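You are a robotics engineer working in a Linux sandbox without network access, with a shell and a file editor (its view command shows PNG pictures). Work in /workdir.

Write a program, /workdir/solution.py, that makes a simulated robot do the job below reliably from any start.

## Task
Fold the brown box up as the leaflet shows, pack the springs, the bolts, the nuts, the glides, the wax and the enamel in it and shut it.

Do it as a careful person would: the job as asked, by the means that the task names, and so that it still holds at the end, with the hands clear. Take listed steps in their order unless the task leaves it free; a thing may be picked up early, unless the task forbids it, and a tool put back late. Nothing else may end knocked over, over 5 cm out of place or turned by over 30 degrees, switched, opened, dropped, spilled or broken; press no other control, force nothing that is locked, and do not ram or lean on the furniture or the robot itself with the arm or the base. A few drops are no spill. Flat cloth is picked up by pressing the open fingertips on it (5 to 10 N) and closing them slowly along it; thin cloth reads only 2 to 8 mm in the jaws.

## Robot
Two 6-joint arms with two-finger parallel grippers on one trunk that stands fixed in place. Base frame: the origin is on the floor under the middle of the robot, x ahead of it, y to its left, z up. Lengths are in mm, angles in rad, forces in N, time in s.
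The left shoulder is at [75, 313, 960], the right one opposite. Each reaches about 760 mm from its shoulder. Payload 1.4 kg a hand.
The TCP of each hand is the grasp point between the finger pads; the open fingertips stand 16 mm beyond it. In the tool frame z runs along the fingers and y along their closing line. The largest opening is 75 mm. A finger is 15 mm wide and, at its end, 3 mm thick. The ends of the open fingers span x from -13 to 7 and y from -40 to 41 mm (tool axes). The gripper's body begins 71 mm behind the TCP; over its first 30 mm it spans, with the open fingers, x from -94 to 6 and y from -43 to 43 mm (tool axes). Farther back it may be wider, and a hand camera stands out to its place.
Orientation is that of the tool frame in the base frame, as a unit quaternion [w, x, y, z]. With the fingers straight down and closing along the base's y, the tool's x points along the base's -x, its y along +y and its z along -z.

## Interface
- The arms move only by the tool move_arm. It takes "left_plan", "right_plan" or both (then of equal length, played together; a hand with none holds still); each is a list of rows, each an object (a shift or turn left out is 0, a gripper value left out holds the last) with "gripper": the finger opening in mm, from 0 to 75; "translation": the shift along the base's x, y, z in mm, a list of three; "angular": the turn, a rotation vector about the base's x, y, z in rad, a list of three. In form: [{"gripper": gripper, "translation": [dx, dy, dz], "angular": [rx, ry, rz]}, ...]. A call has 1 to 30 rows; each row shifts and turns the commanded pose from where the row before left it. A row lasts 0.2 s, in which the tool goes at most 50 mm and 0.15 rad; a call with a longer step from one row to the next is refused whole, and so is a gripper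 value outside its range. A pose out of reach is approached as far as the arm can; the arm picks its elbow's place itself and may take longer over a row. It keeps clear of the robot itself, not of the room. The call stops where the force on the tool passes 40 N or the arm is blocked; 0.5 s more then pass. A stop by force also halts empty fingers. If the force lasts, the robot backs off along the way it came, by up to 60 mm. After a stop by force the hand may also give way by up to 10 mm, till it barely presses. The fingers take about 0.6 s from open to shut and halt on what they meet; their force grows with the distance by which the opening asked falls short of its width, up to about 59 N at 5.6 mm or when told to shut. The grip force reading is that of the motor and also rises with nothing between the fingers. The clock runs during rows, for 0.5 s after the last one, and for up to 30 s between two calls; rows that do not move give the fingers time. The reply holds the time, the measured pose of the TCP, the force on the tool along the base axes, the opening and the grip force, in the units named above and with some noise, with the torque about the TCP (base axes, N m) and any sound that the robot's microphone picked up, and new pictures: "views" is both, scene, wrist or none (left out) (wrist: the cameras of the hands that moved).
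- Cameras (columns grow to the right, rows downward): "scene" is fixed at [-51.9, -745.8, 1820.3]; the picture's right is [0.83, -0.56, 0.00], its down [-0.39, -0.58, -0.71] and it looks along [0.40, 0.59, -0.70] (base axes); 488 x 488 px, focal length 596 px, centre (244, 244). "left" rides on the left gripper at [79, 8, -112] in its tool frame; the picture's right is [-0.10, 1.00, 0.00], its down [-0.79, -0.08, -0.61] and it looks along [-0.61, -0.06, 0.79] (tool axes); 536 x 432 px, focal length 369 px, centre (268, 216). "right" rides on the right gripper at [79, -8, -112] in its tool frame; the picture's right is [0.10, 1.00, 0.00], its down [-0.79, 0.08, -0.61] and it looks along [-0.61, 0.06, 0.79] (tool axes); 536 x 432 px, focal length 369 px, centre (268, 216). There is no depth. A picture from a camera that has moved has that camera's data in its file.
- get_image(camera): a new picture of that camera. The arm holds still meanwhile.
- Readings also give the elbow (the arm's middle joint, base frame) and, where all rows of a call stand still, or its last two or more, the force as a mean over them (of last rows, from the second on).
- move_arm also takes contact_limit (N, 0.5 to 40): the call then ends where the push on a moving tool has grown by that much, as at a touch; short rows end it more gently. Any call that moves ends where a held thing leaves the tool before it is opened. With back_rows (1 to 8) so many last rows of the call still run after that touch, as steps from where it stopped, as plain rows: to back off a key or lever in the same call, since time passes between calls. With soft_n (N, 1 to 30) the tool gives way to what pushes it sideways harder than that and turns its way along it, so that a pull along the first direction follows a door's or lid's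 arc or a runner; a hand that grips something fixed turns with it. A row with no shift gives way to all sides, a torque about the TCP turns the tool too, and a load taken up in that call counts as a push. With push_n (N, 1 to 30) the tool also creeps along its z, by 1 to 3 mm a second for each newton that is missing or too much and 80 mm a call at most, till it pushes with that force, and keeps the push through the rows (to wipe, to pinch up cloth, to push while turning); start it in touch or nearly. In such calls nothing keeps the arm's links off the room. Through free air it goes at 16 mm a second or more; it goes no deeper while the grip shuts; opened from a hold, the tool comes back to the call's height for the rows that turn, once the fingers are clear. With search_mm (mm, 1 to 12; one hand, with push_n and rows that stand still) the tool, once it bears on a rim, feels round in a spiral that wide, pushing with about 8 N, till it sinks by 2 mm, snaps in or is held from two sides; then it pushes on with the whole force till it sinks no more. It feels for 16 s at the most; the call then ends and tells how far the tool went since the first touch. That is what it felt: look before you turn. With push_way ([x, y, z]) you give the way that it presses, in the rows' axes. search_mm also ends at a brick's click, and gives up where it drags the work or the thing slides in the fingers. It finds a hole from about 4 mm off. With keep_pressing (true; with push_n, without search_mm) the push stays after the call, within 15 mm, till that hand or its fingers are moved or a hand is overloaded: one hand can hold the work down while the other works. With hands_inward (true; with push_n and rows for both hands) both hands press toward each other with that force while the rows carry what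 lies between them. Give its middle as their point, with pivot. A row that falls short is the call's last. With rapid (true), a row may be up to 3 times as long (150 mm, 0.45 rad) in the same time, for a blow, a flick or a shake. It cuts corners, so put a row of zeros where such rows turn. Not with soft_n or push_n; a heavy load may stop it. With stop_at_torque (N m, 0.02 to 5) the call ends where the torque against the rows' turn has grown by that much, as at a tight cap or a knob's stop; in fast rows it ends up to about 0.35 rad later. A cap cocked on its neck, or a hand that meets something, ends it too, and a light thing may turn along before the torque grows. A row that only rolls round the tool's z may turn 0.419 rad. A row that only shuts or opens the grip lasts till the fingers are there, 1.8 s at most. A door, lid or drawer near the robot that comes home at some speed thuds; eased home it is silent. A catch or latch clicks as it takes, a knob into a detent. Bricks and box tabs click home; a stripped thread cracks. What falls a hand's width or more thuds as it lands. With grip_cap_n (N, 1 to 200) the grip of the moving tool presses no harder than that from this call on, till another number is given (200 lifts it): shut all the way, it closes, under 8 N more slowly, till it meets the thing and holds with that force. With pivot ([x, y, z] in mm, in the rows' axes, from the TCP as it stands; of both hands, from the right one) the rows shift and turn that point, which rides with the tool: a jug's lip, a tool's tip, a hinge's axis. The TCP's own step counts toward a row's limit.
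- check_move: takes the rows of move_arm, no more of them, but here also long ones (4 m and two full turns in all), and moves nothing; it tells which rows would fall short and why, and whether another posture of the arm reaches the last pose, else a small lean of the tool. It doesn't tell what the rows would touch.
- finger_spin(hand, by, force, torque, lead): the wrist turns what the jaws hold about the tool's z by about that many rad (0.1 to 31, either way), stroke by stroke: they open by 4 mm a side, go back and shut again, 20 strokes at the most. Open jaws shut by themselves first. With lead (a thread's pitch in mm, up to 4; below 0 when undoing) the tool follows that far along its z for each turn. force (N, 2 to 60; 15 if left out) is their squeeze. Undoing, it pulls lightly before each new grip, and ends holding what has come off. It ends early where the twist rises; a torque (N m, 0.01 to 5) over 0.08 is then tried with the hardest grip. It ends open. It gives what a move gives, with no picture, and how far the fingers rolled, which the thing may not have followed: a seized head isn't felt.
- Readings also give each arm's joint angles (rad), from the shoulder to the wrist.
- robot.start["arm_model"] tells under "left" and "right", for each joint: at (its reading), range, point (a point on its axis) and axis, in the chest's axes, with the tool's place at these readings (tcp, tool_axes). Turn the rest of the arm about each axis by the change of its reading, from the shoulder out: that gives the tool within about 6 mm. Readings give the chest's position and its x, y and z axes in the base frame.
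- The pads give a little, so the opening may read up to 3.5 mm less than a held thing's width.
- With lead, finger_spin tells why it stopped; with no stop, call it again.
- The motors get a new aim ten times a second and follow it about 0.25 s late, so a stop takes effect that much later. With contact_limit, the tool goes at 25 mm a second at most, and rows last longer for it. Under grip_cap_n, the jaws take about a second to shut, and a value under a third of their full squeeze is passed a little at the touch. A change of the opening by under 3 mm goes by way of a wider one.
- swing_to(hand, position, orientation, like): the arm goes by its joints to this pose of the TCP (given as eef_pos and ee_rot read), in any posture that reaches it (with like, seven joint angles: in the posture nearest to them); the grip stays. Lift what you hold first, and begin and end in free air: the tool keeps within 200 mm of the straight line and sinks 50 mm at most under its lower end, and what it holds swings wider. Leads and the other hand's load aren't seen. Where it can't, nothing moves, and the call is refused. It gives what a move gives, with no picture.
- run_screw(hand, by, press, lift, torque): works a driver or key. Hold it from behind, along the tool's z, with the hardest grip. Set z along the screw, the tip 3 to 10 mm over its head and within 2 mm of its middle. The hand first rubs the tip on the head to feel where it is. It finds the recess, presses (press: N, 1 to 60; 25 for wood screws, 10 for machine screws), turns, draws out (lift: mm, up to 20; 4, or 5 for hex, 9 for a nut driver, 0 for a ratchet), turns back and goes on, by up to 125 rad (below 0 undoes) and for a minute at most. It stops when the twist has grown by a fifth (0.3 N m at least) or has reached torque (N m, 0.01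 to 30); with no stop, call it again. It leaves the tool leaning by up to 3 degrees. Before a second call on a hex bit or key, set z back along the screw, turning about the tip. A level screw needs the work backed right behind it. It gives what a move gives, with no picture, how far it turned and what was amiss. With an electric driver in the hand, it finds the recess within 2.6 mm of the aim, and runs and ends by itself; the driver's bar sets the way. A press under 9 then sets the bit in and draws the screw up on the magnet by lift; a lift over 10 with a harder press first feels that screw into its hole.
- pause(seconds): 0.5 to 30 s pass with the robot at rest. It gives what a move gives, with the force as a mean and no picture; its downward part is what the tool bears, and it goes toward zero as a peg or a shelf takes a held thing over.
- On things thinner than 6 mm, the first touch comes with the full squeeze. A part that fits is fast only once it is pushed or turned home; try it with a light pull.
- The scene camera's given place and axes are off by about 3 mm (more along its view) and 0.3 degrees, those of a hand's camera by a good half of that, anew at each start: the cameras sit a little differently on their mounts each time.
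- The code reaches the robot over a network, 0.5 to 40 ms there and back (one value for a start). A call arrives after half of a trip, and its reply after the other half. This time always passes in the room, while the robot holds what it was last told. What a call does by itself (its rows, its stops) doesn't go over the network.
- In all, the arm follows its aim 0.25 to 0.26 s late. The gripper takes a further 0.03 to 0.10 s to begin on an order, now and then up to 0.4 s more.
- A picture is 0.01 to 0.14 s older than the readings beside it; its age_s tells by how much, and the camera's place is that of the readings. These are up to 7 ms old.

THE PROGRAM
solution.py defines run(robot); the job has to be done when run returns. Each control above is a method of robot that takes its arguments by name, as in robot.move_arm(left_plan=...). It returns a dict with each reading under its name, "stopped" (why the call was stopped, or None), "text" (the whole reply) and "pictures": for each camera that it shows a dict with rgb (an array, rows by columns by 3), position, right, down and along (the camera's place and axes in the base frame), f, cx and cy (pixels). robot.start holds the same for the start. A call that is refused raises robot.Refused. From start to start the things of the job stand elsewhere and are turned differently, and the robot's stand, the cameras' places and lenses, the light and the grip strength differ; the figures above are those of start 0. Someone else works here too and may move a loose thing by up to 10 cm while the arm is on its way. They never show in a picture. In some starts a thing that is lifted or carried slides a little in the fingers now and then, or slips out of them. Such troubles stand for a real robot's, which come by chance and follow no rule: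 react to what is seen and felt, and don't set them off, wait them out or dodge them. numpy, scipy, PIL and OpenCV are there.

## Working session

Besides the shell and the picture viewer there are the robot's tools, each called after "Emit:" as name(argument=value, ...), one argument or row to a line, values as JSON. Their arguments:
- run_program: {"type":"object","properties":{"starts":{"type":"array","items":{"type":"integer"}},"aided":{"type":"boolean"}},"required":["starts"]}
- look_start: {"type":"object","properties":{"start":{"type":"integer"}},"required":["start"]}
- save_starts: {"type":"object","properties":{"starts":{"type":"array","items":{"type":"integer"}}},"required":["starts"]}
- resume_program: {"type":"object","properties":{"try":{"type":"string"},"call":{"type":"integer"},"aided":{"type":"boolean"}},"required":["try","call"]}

Start 0 reads:
time: 0.0
left_eef_pos: [230.0, 496.5, 962.7]
left_ee_rot: [-0.003, -0.004, 1.0, 0.003]
left_contact_force: [1.1, 0.4, 0.3]
left_moment: [-0.01, -0.01, -0.02]
left_grip_width: 74.9
left_finger_force: 0.1
left_joint angles: [-0.74, 0.073, 0.0, 1.819, 1.25, 1.578, -0.731]
left_elbow: [87.4, 327.7, 1222.2]
right_eef_pos: [282.9, -422.3, 996.9]
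right_ee_rot: [-0.006, 0.003, 1.0, -0.002]
right_contact_force: [-0.1, -0.2, -0.8]
right_moment: [-0.02, -0.03, -0.03]
right_grip_width: 75.1
right_finger_force: 0.1
right_joint angles: [-0.426, 0.091, 0.0, 1.665, 1.395, 1.58, -0.419]
right_elbow: [101.2, -320.5, 1225.0]
chest position: [-0.0, 0.1, 960.0]
chest axes: [[1.0, 0.0, 0.0], [0.0, 1.0, 0.0], [0.0, 0.0, 1.0]]
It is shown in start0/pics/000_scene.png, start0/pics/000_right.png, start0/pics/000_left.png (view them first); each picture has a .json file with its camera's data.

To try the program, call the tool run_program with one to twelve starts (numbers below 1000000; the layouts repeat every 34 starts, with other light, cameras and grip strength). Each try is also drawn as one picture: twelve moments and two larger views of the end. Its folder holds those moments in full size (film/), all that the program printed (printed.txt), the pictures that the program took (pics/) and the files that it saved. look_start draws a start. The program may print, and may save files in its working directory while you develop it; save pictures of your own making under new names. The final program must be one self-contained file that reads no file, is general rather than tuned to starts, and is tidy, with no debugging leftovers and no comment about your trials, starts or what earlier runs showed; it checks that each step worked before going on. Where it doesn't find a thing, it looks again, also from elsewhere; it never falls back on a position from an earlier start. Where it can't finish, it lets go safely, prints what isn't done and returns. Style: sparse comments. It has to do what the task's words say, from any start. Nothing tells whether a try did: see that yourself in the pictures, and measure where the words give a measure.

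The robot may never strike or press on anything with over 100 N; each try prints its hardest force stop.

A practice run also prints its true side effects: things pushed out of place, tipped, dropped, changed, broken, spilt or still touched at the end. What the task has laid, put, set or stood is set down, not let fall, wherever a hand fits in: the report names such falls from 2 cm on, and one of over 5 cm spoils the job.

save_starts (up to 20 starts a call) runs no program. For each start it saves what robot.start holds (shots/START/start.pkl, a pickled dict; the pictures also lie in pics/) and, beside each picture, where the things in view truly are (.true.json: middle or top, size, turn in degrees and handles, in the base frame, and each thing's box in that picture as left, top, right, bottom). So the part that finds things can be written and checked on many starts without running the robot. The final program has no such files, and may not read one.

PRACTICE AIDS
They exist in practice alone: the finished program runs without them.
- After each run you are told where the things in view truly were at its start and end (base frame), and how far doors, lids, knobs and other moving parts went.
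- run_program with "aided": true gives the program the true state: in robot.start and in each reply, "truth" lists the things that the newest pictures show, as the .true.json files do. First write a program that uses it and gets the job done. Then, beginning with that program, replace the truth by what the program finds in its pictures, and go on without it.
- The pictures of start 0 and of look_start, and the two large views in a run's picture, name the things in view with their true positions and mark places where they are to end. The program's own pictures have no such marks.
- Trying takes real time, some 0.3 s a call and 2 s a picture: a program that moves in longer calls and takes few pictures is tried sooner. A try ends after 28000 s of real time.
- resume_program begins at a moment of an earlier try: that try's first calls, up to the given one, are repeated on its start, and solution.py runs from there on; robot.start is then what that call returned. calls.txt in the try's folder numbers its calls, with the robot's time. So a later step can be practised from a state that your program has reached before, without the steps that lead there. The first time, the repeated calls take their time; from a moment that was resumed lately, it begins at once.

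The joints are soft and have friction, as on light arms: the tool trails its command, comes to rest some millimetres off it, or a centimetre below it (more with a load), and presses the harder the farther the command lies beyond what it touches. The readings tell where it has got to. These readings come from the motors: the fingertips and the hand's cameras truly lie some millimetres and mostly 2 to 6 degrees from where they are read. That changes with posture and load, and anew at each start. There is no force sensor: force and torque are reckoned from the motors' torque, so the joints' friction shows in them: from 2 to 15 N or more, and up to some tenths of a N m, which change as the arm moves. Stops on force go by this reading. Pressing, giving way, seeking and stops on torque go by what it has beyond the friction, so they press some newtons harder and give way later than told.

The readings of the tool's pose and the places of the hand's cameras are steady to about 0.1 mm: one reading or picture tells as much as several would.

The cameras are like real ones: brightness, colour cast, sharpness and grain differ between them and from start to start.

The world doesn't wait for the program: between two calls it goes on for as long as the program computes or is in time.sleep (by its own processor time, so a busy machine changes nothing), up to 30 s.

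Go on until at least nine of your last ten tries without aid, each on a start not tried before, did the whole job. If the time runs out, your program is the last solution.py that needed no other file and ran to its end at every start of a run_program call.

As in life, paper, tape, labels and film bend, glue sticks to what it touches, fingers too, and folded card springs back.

```bash
cd /workdir; ls -laR . | head -50; for f in start0/pics/*.json; do echo $f; cat $f; echo; done; nproc; free -g; python3 -V; pip list 2>/dev/null
```

```text
.:
total 16
drwxr-xr-x  4 agent agent 4096 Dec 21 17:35 .
drwxr-xr-x 22 root  root  4096 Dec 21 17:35 ..
drwxr-xr-x  2 agent agent 4096 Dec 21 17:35 pics
drwxr-xr-x  3 agent agent 4096 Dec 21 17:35 start0

./pics:
total 8
drwxr-xr-x 2 agent agent 4096 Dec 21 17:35 .
drwxr-xr-x 4 agent agent 4096 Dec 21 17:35 ..

./start0:
total 12
drwxr-xr-x 3 agent agent 4096 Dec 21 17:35 .
drwxr-xr-x 4 agent agent 4096 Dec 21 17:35 ..
drwxr-xr-x 2 agent agent 4096 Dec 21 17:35 pics

./start0/pics:
total 880
drwxr-xr-x 2 agent agent   4096 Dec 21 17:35 .
drwxr-xr-x 3 agent agent   4096 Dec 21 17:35 ..
-rw-r--r-- 1 agent agent    197 Jan  1  1970 000_left.json
-rw-r--r-- 1 agent agent 289485 Jan  1  1970 000_left.png
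-rw-r--r-- 1 agent agent    198 Jan  1  1970 000_right.json
-rw-r--r-- 1 agent agent 261473 Jan  1  1970 000_right.png
-rw-r--r-- 1 agent agent    197 Jan  1  1970 000_scene.json
-rw-r--r-- 1 agent agent 326976 Jan  1  1970 000_scene.png
start0/pics/000_left.json
{"position": [151.6, 502.7, 1075.3], "right": [0.0887, 0.9961, 0.0039], "down": [0.7917, -0.0729, 0.6065], "along": [0.6043, -0.0506, -0.7951], "f": 368.7, "cx": 268.0, "cy": 216.0, "age_s": 0.032}
start0/pics/000_right.json
{"position": [204.9, -429.2, 1109.7], "right": [-0.0901, 0.9959, -0.0031], "down": [0.7954, 0.0738, 0.6016], "along": [0.5994, 0.0518, -0.7988], "f": 368.7, "cx": 268.0, "cy": 216.0, "age_s": 0.041}
start0/pics/000_scene.json
{"position": [-51.9, -745.8, 1820.3], "right": [0.8256, -0.5643, 0.0], "down": [-0.3949, -0.5777, -0.7144], "along": [0.4031, 0.5898, -0.6998], "f": 595.5, "cx": 244.0, "cy": 244.0, "age_s": 0.023}
2
               total        used        free      shared  buff/cache   available
Mem:               3           0           3           0           0           3
Swap:              0           0           0
Python 3.13.15
```

View /workdir/start0/pics/000_scene.png

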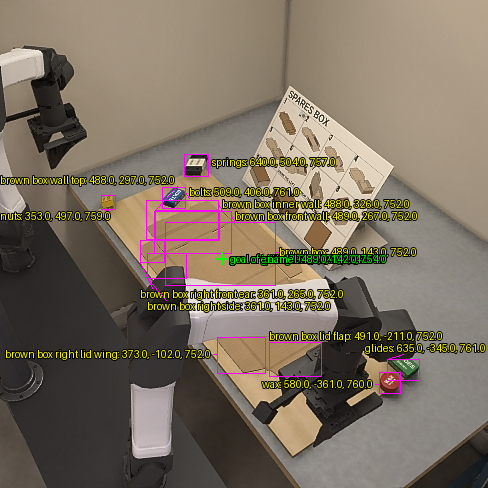

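View /workdir/start0/pics/000_right.png

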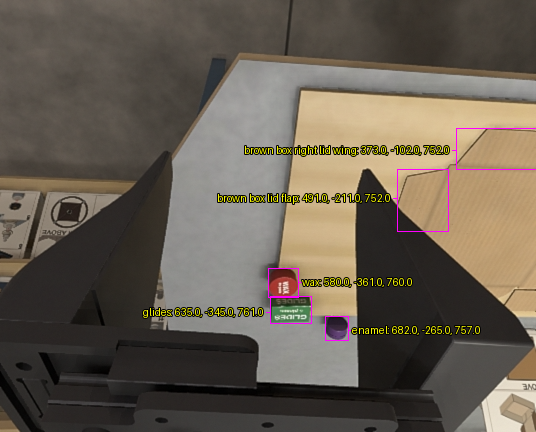

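View /workdir/start0/pics/000_left.png

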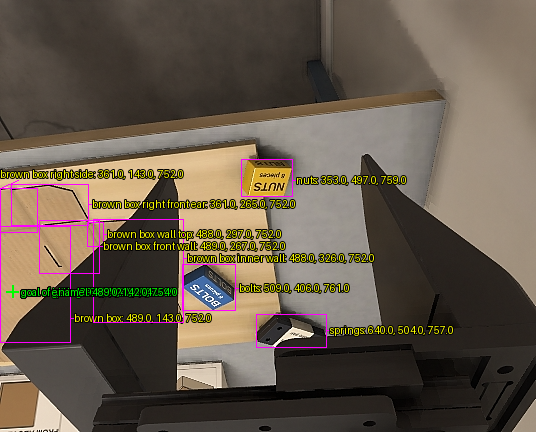

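Emit:
save_starts(
  starts=[0,1,2,3,4,5,6,7,8,9,10,11,12,13,14,15,16,17,18,19],
)

```text
shots/0: start.pkl, pics/000_scene.true.json, pics/000_right.true.json, pics/000_left.true.json
shots/1: start.pkl, pics/000_scene.true.json, pics/000_right.true.json, pics/000_left.true.json
shots/2: start.pkl, pics/000_scene.true.json, pics/000_right.true.json, pics/000_left.true.json
shots/3: start.pkl, pics/000_scene.true.json, pics/000_right.true.json, pics/000_left.true.json
shots/4: start.pkl, pics/000_scene.true.json, pics/000_right.true.json, pics/000_left.true.json
shots/5: start.pkl, pics/000_scene.true.json, pics/000_right.true.json, pics/000_left.true.json
shots/6: start.pkl, pics/000_scene.true.json, pics/000_right.true.json, pics/000_left.true.json
shots/7: start.pkl, pics/000_scene.true.json, pics/000_right.true.json, pics/000_left.true.json
shots/8: start.pkl, pics/000_scene.true.json, pics/000_right.true.json, pics/000_left.true.json
shots/9: start.pkl, pics/000_scene.true.json, pics/000_right.true.json, pics/000_left.true.json
shots/10: start.pkl, pics/000_scene.true.json, pics/000_right.true.json, pics/000_left.true.json
shots/11: start.pkl, pics/000_scene.true.json, pics/000_right.true.json, pics/000_left.true.json
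shots/12: start.pkl, pics/000_scene.true.json, pics/000_right.true.json, pics/000_left.true.json
shots/13: start.pkl, pics/000_scene.true.json, pics/000_right.true.json, pics/000_left.true.json
shots/14: start.pkl, pics/000_scene.true.json, pics/000_right.true.json, pics/000_left.true.json
shots/15: start.pkl, pics/000_scene.true.json, pics/000_right.true.json, pics/000_left.true.json
shots/16: start.pkl, pics/000_scene.true.json, pics/000_right.true.json, pics/000_left.true.json
shots/17: start.pkl, pics/000_scene.true.json, pics/000_right.true.json, pics/000_left.true.json
shots/18: start.pkl, pics/000_scene.true.json, pics/000_right.true.json, pics/000_left.true.json
shots/19: start.pkl, pics/000_scene.true.json, pics/000_right.true.json, pics/000_left.true.json
```

```bash
cd /workdir; ls -R shots | head -40; python3 -c "
import numpy, scipy, cv2, PIL
print(numpy.__version__, scipy.__version__, cv2.__version__, PIL.__version__)
try:
    import matplotlib; print('mpl')
except Exception as e: print(e)
try:
    import mujoco; print('mj')
except Exception as e: print(e)
"
```

```text
shots:
0
1
10
11
12
13
14
15
16
17
18
19
2
3
4
5
6
7
8
9

shots/0:
pics
start.pkl

shots/0/pics:
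000_left.json
000_left.png
000_left.true.json
000_right.json
000_right.png
000_right.true.json
000_scene.json
000_scene.png
000_scene.true.json

shots/1:
pics
start.pkl
2.3.5 1.16.1 4.12.0 12.3.0
No module named 'matplotlib'
mj
```

```bash
cd /workdir; python3 -c "
import pickle,json
s=pickle.load(open('shots/0/start.pkl','rb'))
for k,v in s.items():
    if k=='pictures':
        for c,p in v.items(): print(c,{a:(b if a!='rgb' else b.shape) for a,b in p.items()})
    else: print(k,':',v)
for c in ['scene','left','right']:
    print(c)
    d=json.load(open(f'shots/0/pics/000_{c}.true.json'))
    print(type(d))
    for t in (d if isinstance(d,list) else d.items()): print(t)
"
python3 -c "
from PIL import Image
W=Image.new('RGB',(488*4,488*3))
for i in range(12):
    W.paste(Image.open(f'shots/{i}/pics/000_scene.png'),((i%4)*488,(i//4)*488))
W.save('pics/m.png')
Image.open('shots/0/pics/000_scene.png').resize((1464,1464),Image.LANCZOS).save('pics/s0.png')
"
```

```text
stopped : None
text : time: 0.0
left_eef_pos: [230.0, 496.5, 962.7]
left_ee_rot: [-0.003, -0.004, 1.0, 0.003]
left_contact_force: [1.1, 0.4, 0.3]
left_moment: [-0.01, -0.01, -0.02]
left_grip_width: 74.9
left_finger_force: 0.1
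left_joint angles: [-0.74, 0.073, 0.0, 1.819, 1.25, 1.578, -0.731]
left_elbow: [87.4, 327.7, 1222.2]
right_eef_pos: [282.9, -422.3, 996.9]
right_ee_rot: [-0.006, 0.003, 1.0, -0.002]
right_contact_force: [-0.1, -0.2, -0.8]
right_moment: [-0.02, -0.03, -0.03]
right_grip_width: 75.1
right_finger_force: 0.1
right_joint angles: [-0.426, 0.091, 0.0, 1.665, 1.395, 1.58, -0.419]
right_elbow: [101.2, -320.5, 1225.0]
chest position: [-0.0, 0.1, 960.0]
chest axes: [[1.0, 0.0, 0.0], [0.0, 1.0, 0.0], [0.0, 0.0, 1.0]]
time : 0.0
left_eef_pos : [230.0, 496.5, 962.7]
left_ee_rot : [-0.003, -0.004, 1.0, 0.003]
left_contact_force : [1.1, 0.4, 0.3]
left_moment : [-0.01, -0.01, -0.02]
left_grip_width : 74.9
left_finger_force : 0.1
left_joint angles : [-0.74, 0.073, 0.0, 1.819, 1.25, 1.578, -0.731]
left_elbow : [87.4, 327.7, 1222.2]
right_eef_pos : [282.9, -422.3, 996.9]
right_ee_rot : [-0.006, 0.003, 1.0, -0.002]
right_contact_force : [-0.1, -0.2, -0.8]
right_moment : [-0.02, -0.03, -0.03]
right_grip_width : 75.1
right_finger_force : 0.1
right_joint angles : [-0.426, 0.091, 0.0, 1.665, 1.395, 1.58, -0.419]
right_elbow : [101.2, -320.5, 1225.0]
chest position : [-0.0, 0.1, 960.0]
chest axes : [[1.0, 0.0, 0.0], [0.0, 1.0, 0.0], [0.0, 0.0, 1.0]]
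scene {'position': array([ -51.9, -745.8, 1820.3]), 'right': array([ 0.8256, -0.5643,  0.    ]), 'down': array([-0.3949, -0.5777, -0.7144]), 'along': array([ 0.4031,  0.5898, -0.6998]), 'f': 595.5, 'cx': 244.0, 'cy': 244.0, 'age_s': 0.023, 'rgb': (488, 488, 3)}
right {'position': array([ 204.9, -429.2, 1109.7]), 'right': array([-0.0901,  0.9959, -0.0031]), 'down': array([0.7954, 0.0738, 0.6016]), 'along': array([ 0.5994,  0.0518, -0.7988]), 'f': 368.7, 'cx': 268.0, 'cy': 216.0, 'age_s': 0.041, 'rgb': (432, 536, 3)}
left {'position': array([ 151.6,  502.7, 1075.3]), 'right': array([0.0887, 0.9961, 0.0039]), 'down': array([ 0.7917, -0.0729,  0.6065]), 'along': array([ 0.6043, -0.0506, -0.7951]), 'f': 368.7, 'cx': 268.0, 'cy': 216.0, 'age_s': 0.032, 'rgb': (432, 536, 3)}
arm_model : {'left': {'at': [-0.73985, 0.074, 0.0, 1.81881, 1.24948, 1.57778, -0.73059], 'range': [[-2.58309, 3.01942], [-1.53589, 2.05949], [0.0, 0.0], [0.03491, 3.05433], [-1.53589, 1.53589], [0.03491, 3.10669], [-2.05949, 2.05949]], 'point': [[60.0, 300.0, -40.9], [74.8, 313.5, 0.0], [74.8, 313.5, 0.0], [89.2, 326.6, 263.3], [274.9, 496.1, 242.7], [304.0, 522.7, 168.7], [274.6, 496.2, 133.4]], 'axis': [[0.0, 0.0, -1.0], [-0.6741, 0.7386, 0.0], [0.0, 0.0, 0.0], [-0.6741, 0.7386, 0.0], [-0.6741, 0.7386, 0.0], [0.7386, 0.6741, -0.0006], [0.0052, -0.0048, 1.0]], 'slides': [False, False, False, False, False, False, False], 'tcp': [230.0, 496.5, 2.6], 'tool_axes': [[-0.9999, -0.0093, 0.0051], [-0.0093, 0.9999, 0.0049], [-0.0052, 0.0048, -1.0]]}, 'right': {'at': [-0.42621, 0.09128, 0.0, 1.6647, 1.39469, 1.57917, -0.41923], 'range': [[-2.58309, 3.01942], [-1.53589, 2.05949], [0.0, 0.0], [0.03491, 3.05433], [-1.53589, 1.53589], [0.03491, 3.10669], [-2.05949, 2.05949]], 'point': [[60.0, -300.0, -40.9], [78.2, -308.2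, 0.0], [78.2, -308.2, 0.0], [100.1, -318.2, 262.9], [329.5, -422.3, 276.8], [364.8, -438.4, 202.4], [328.4, -422.2, 167.5]], 'axis': [[0.0, 0.0, 1.0], [0.4135, 0.9105, 0.0], [0.0, 0.0, 0.0], [0.4135, 0.9105, 0.0], [0.4135, 0.9105, 0.0], [-0.9105, 0.4135, 0.009], [-0.0117, -0.0039, -0.9999]], 'slides': [False, False, False, False, False, False, False], 'tcp': [282.9, -422.4, 37.0], 'tool_axes': [[-0.9999, 0.007, 0.0117], [0.007, 1.0, -0.004], [-0.0117, -0.0039, -0.9999]]}}
scene
<class 'dict'>
('time_s', 0.0)
('things', [{'name': 'brown box', 'centre': [489.0, 143.0, 752.0], 'size': [203.0, 193.0, 3.0], 'yaw': -180.0, 'tilt': 0, 'foot_top_z': [751.0, 754.0], 'box': [165, 222, 275, 285]}, {'name': 'springs', 'centre': [640.0, 504.0, 757.0], 'size': [100.0, 49.0, 16.0], 'yaw': -135.0, 'tilt': 10, 'foot_top_z': [740.0, 775.0], 'box': [184, 154, 208, 176]}, {'name': 'brown box inside', 'top': [489.0, 142.0, 754.0], 'size': [176.0, 156.0], 'yaw': -180.0}, {'name': 'bolts', 'centre': [509.0, 406.0, 761.0], 'size': [60.0, 36.0, 20.0], 'yaw': -152.0, 'tilt': 0, 'foot_top_z': [751.0, 771.0], 'box': [162, 187, 185, 208]}, {'name': 'nuts', 'centre': [353.0, 497.0, 759.0], 'size': [42.0, 32.0, 19.0], 'yaw': -113.0, 'tilt': 23, 'foot_top_z': [740.0, 778.0], 'box': [101, 195, 115, 209]}, {'name': 'glides', 'centre': [635.0, -345.0, 761.0], 'size': [56.0, 36.0, 20.0], 'yaw': -88.0, 'tilt': 0, 'foot_top_z': [751.0, 771.0], 'box': [387, 359, 419, 380]}, {'name': 'wax', 'centre': [580.0, -361.0, 760.0], 'size': [40.0, 40.0, 19.0], 'yaw': 8.0, 'tilt': 0, 'foot_top_z': [751.0, 770.0], 'box': [379, 372, 400, 393]}, {'name': 'enamel', 'centre': [682.0, -265.0, 757.0], 'size': [34.0, 34.0, 19.0], 'yaw': -92.0, 'tilt': 85, 'foot_top_z': [733.0, 780.0]}, {'name': 'brown box right front ear', 'centre':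 [361.0, 265.0, 752.0], 'handles': [[365.0, 288.0, 752.0]], 'moves': 'turns', 'axis': [1.0, 0.01, 0.0], 'pivot': [360.0, 236.0, 752.0], 'now': -0.0, 'shut_open': [90.0, 0.0], 'box': [140, 240, 164, 262]}, {'name': 'brown box inner wall', 'centre': [488.0, 326.0, 752.0], 'handles': [[488.0, 344.0, 752.0]], 'moves': 'turns', 'axis': [1.0, 0.01, 0.0], 'pivot': [488.0, 300.0, 752.0], 'now': 0.0, 'shut_open': [90.0, 0.0], 'box': [146, 200, 218, 239]}, {'name': 'brown box lid flap', 'centre': [491.0, -211.0, 752.0], 'handles': [[491.0, -226.0, 752.0]], 'moves': 'turns', 'axis': [-1.0, -0.01, 0.0], 'pivot': [491.0, -189.0, 752.0], 'now': 0.0, 'shut_open': [90.0, 0.0], 'box': [269, 342, 321, 376]}, {'name': 'brown box wall top', 'centre': [488.0, 297.0, 752.0], 'moves': 'turns', 'axis': [1.0, 0.01, 0.0], 'pivot': [488.0, 293.0, 752.0], 'now': 0.0, 'shut_open': [90.0, 0.0], 'box': [155, 210, 219, 240]}, {'name': 'brown box right lid wing', 'centre': [373.0, -102.0, 752.0], 'handles': [[357.0, -114.0, 752.0]], 'moves': 'turns', 'axis': [-0.01, 1.0, 0.0], 'pivot': [393.0, -98.0, 752.0], 'now': 0.0, 'shut_open': [90.0, 0.0], 'box': [217, 337, 265, 373]}, {'name': 'brown box front wall', 'centre': [489.0, 267.0, 752.0], 'moves': 'turns', 'axis': [1.0, 0.01, 0.0], 'pivot': [489.0, 240.0, 752.0], 'now': -0.0, 'shut_open': [90.0, 0.0], 'box': [154, 211, 231, 253]}, {'name': 'brown box right side', 'centre': [361.0, 143.0, 752.0], 'moves': 'turns', 'axis': [-0.01, 1.0, 0.0], 'pivot': [388.0, 143.0, 752.0], 'now': 0.0, 'shut_open': [90.0, 0.0], 'box': [147, 253, 186, 278]}])
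left
<class 'dict'>
('time_s', 0.0)
('things', [{'name': 'brown box', 'centre': [489.0, 143.0, 752.0], 'size': [203.0, 193.0, 3.0], 'yaw': -180.0, 'tilt': 0, 'foot_top_z': [751.0, 754.0], 'box': [0, 226, 70, 342]}, {'name': 'springs', 'centre': [640.0, 504.0, 757.0], 'size': [100.0, 49.0, 16.0], 'yaw': -135.0, 'tilt': 10, 'foot_top_z': [740.0, 775.0], 'box': [256, 314, 326, 347]}, {'name': 'brown box inside', 'top': [489.0, 142.0, 754.0], 'size': [176.0, 156.0], 'yaw': -180.0}, {'name': 'bolts', 'centre': [509.0, 406.0, 761.0], 'size': [60.0, 36.0, 20.0], 'yaw': -152.0, 'tilt': 0, 'foot_top_z': [751.0, 771.0], 'box': [182, 264, 235, 310]}, {'name': 'nuts', 'centre': [353.0, 497.0, 759.0], 'size': [42.0, 32.0, 19.0], 'yaw': -113.0, 'tilt': 23, 'foot_top_z': [740.0, 778.0], 'box': [241, 159, 292, 196]}, {'name': 'glides', 'centre': [635.0, -345.0, 761.0], 'size': [56.0, 36.0, 20.0], 'yaw': -88.0, 'tilt': 0, 'foot_top_z': [751.0, 771.0]}, {'name': 'wax', 'centre': [580.0, -361.0, 760.0], 'size': [40.0, 40.0, 19.0], 'yaw': 8.0, 'tilt': 0, 'foot_top_z': [751.0, 770.0]}, {'name': 'enamel', 'centre': [682.0, -265.0, 757.0], 'size': [34.0, 34.0, 19.0], 'yaw': -92.0, 'tilt': 85, 'foot_top_z': [733.0, 780.0]}, {'name': 'brown box right front ear', 'centre': [361.0, 265.0, 752.0], 'handles': [[365.0, 288.0, 752.0]], 'moves': 'turns', 'axis': [1.0, 0.01, 0.0], 'pivot': [360.0, 236.0, 752.0], 'now': -0.0, 'shut_open': [90.0, 0.0], 'box': [11, 184, 88, 225]}, {'name': 'brown box inner wall', 'centre': [488.0, 326.0, 752.0], 'handles': [[488.0, 344.0, 752.0]], 'moves': 'turns', 'axis': [1.0, 0.01, 0.0], 'pivot': [488.0, 300.0, 752.0], 'now': 0.0, 'shut_open': [90.0, 0.0], 'box': [93, 219, 183, 322]}, {'name': 'brown box lid flap', 'centre': [491.0, -211.0, 752.0], 'handles': [[491.0, -226.0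, 752.0]], 'moves': 'turns', 'axis': [-1.0, -0.01, 0.0], 'pivot': [491.0, -189.0, 752.0], 'now': 0.0, 'shut_open': [90.0, 0.0]}, {'name': 'brown box wall top', 'centre': [488.0, 297.0, 752.0], 'moves': 'turns', 'axis': [1.0, 0.01, 0.0], 'pivot': [488.0, 293.0, 752.0], 'now': 0.0, 'shut_open': [90.0, 0.0], 'box': [87, 222, 103, 246]}, {'name': 'brown box right lid wing', 'centre': [373.0, -102.0, 752.0], 'handles': [[357.0, -114.0, 752.0]], 'moves': 'turns', 'axis': [-0.01, 1.0, 0.0], 'pivot': [393.0, -98.0, 752.0], 'now': 0.0, 'shut_open': [90.0, 0.0]}, {'name': 'brown box front wall', 'centre': [489.0, 267.0, 752.0], 'moves': 'turns', 'axis': [1.0, 0.01, 0.0], 'pivot': [489.0, 240.0, 752.0], 'now': -0.0, 'shut_open': [90.0, 0.0], 'box': [39, 220, 99, 273]}, {'name': 'brown box right side', 'centre': [361.0, 143.0, 752.0], 'moves': 'turns', 'axis': [-0.01, 1.0, 0.0], 'pivot': [388.0, 143.0, 752.0], 'now': 0.0, 'shut_open': [90.0, 0.0], 'box': [0, 188, 37, 232]}])
right
<class 'dict'>
('time_s', 0.0)
('things', [{'name': 'brown box', 'centre': [489.0, 143.0, 752.0], 'size': [203.0, 193.0, 3.0], 'yaw': -180.0, 'tilt': 0, 'foot_top_z': [751.0, 754.0]}, {'name': 'springs', 'centre': [640.0, 504.0, 757.0], 'size': [100.0, 49.0, 16.0], 'yaw': -135.0, 'tilt': 10, 'foot_top_z': [740.0, 775.0]}, {'name': 'brown box inside', 'top': [489.0, 142.0, 754.0], 'size': [176.0, 156.0], 'yaw': -180.0}, {'name': 'bolts', 'centre': [509.0, 406.0, 761.0], 'size': [60.0, 36.0, 20.0], 'yaw': -152.0, 'tilt': 0, 'foot_top_z': [751.0, 771.0]}, {'name': 'nuts', 'centre': [353.0, 497.0, 759.0], 'size': [42.0, 32.0, 19.0], 'yaw': -113.0, 'tilt': 23, 'foot_top_z': [740.0, 778.0]}, {'name': 'glides', 'centre': [635.0, -345.0, 761.0], 'size': [56.0, 36.0, 20.0], 'yaw': -88.0, 'tilt': 0, 'foot_top_z': [751.0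, 771.0], 'box': [270, 296, 311, 323]}, {'name': 'wax', 'centre': [580.0, -361.0, 760.0], 'size': [40.0, 40.0, 19.0], 'yaw': 8.0, 'tilt': 0, 'foot_top_z': [751.0, 770.0], 'box': [268, 268, 298, 297]}, {'name': 'enamel', 'centre': [682.0, -265.0, 757.0], 'size': [34.0, 34.0, 19.0], 'yaw': -92.0, 'tilt': 85, 'foot_top_z': [733.0, 780.0], 'box': [325, 316, 348, 340]}, {'name': 'brown box right front ear', 'centre': [361.0, 265.0, 752.0], 'handles': [[365.0, 288.0, 752.0]], 'moves': 'turns', 'axis': [1.0, 0.01, 0.0], 'pivot': [360.0, 236.0, 752.0], 'now': -0.0, 'shut_open': [90.0, 0.0]}, {'name': 'brown box inner wall', 'centre': [488.0, 326.0, 752.0], 'handles': [[488.0, 344.0, 752.0]], 'moves': 'turns', 'axis': [1.0, 0.01, 0.0], 'pivot': [488.0, 300.0, 752.0], 'now': 0.0, 'shut_open': [90.0, 0.0]}, {'name': 'brown box lid flap', 'centre': [491.0, -211.0, 752.0], 'handles': [[491.0, -226.0, 752.0]], 'moves': 'turns', 'axis': [-1.0, -0.01, 0.0], 'pivot': [491.0, -189.0, 752.0], 'now': 0.0, 'shut_open': [90.0, 0.0], 'box': [397, 169, 448, 231]}, {'name': 'brown box wall top', 'centre': [488.0, 297.0, 752.0], 'moves': 'turns', 'axis': [1.0, 0.01, 0.0], 'pivot': [488.0, 293.0, 752.0], 'now': 0.0, 'shut_open': [90.0, 0.0]}, {'name': 'brown box right lid wing', 'centre': [373.0, -102.0, 752.0], 'handles': [[357.0, -114.0, 752.0]], 'moves': 'turns', 'axis': [-0.01, 1.0, 0.0], 'pivot': [393.0, -98.0, 752.0], 'now': 0.0, 'shut_open': [90.0, 0.0], 'box': [456, 128, 536, 169]}, {'name': 'brown box front wall', 'centre': [489.0, 267.0, 752.0], 'moves': 'turns', 'axis': [1.0, 0.01, 0.0], 'pivot': [489.0, 240.0, 752.0], 'now': -0.0, 'shut_open': [90.0, 0.0]}, {'name': 'brown box right side', 'centre': [361.0, 143.0, 752.0], 'moves': 'turns', 'axis': [-0.01, 1.0, 0.0], 'pivot': [388.0, 143.0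, 752.0], 'now': 0.0, 'shut_open': [90.0, 0.0]}])
```

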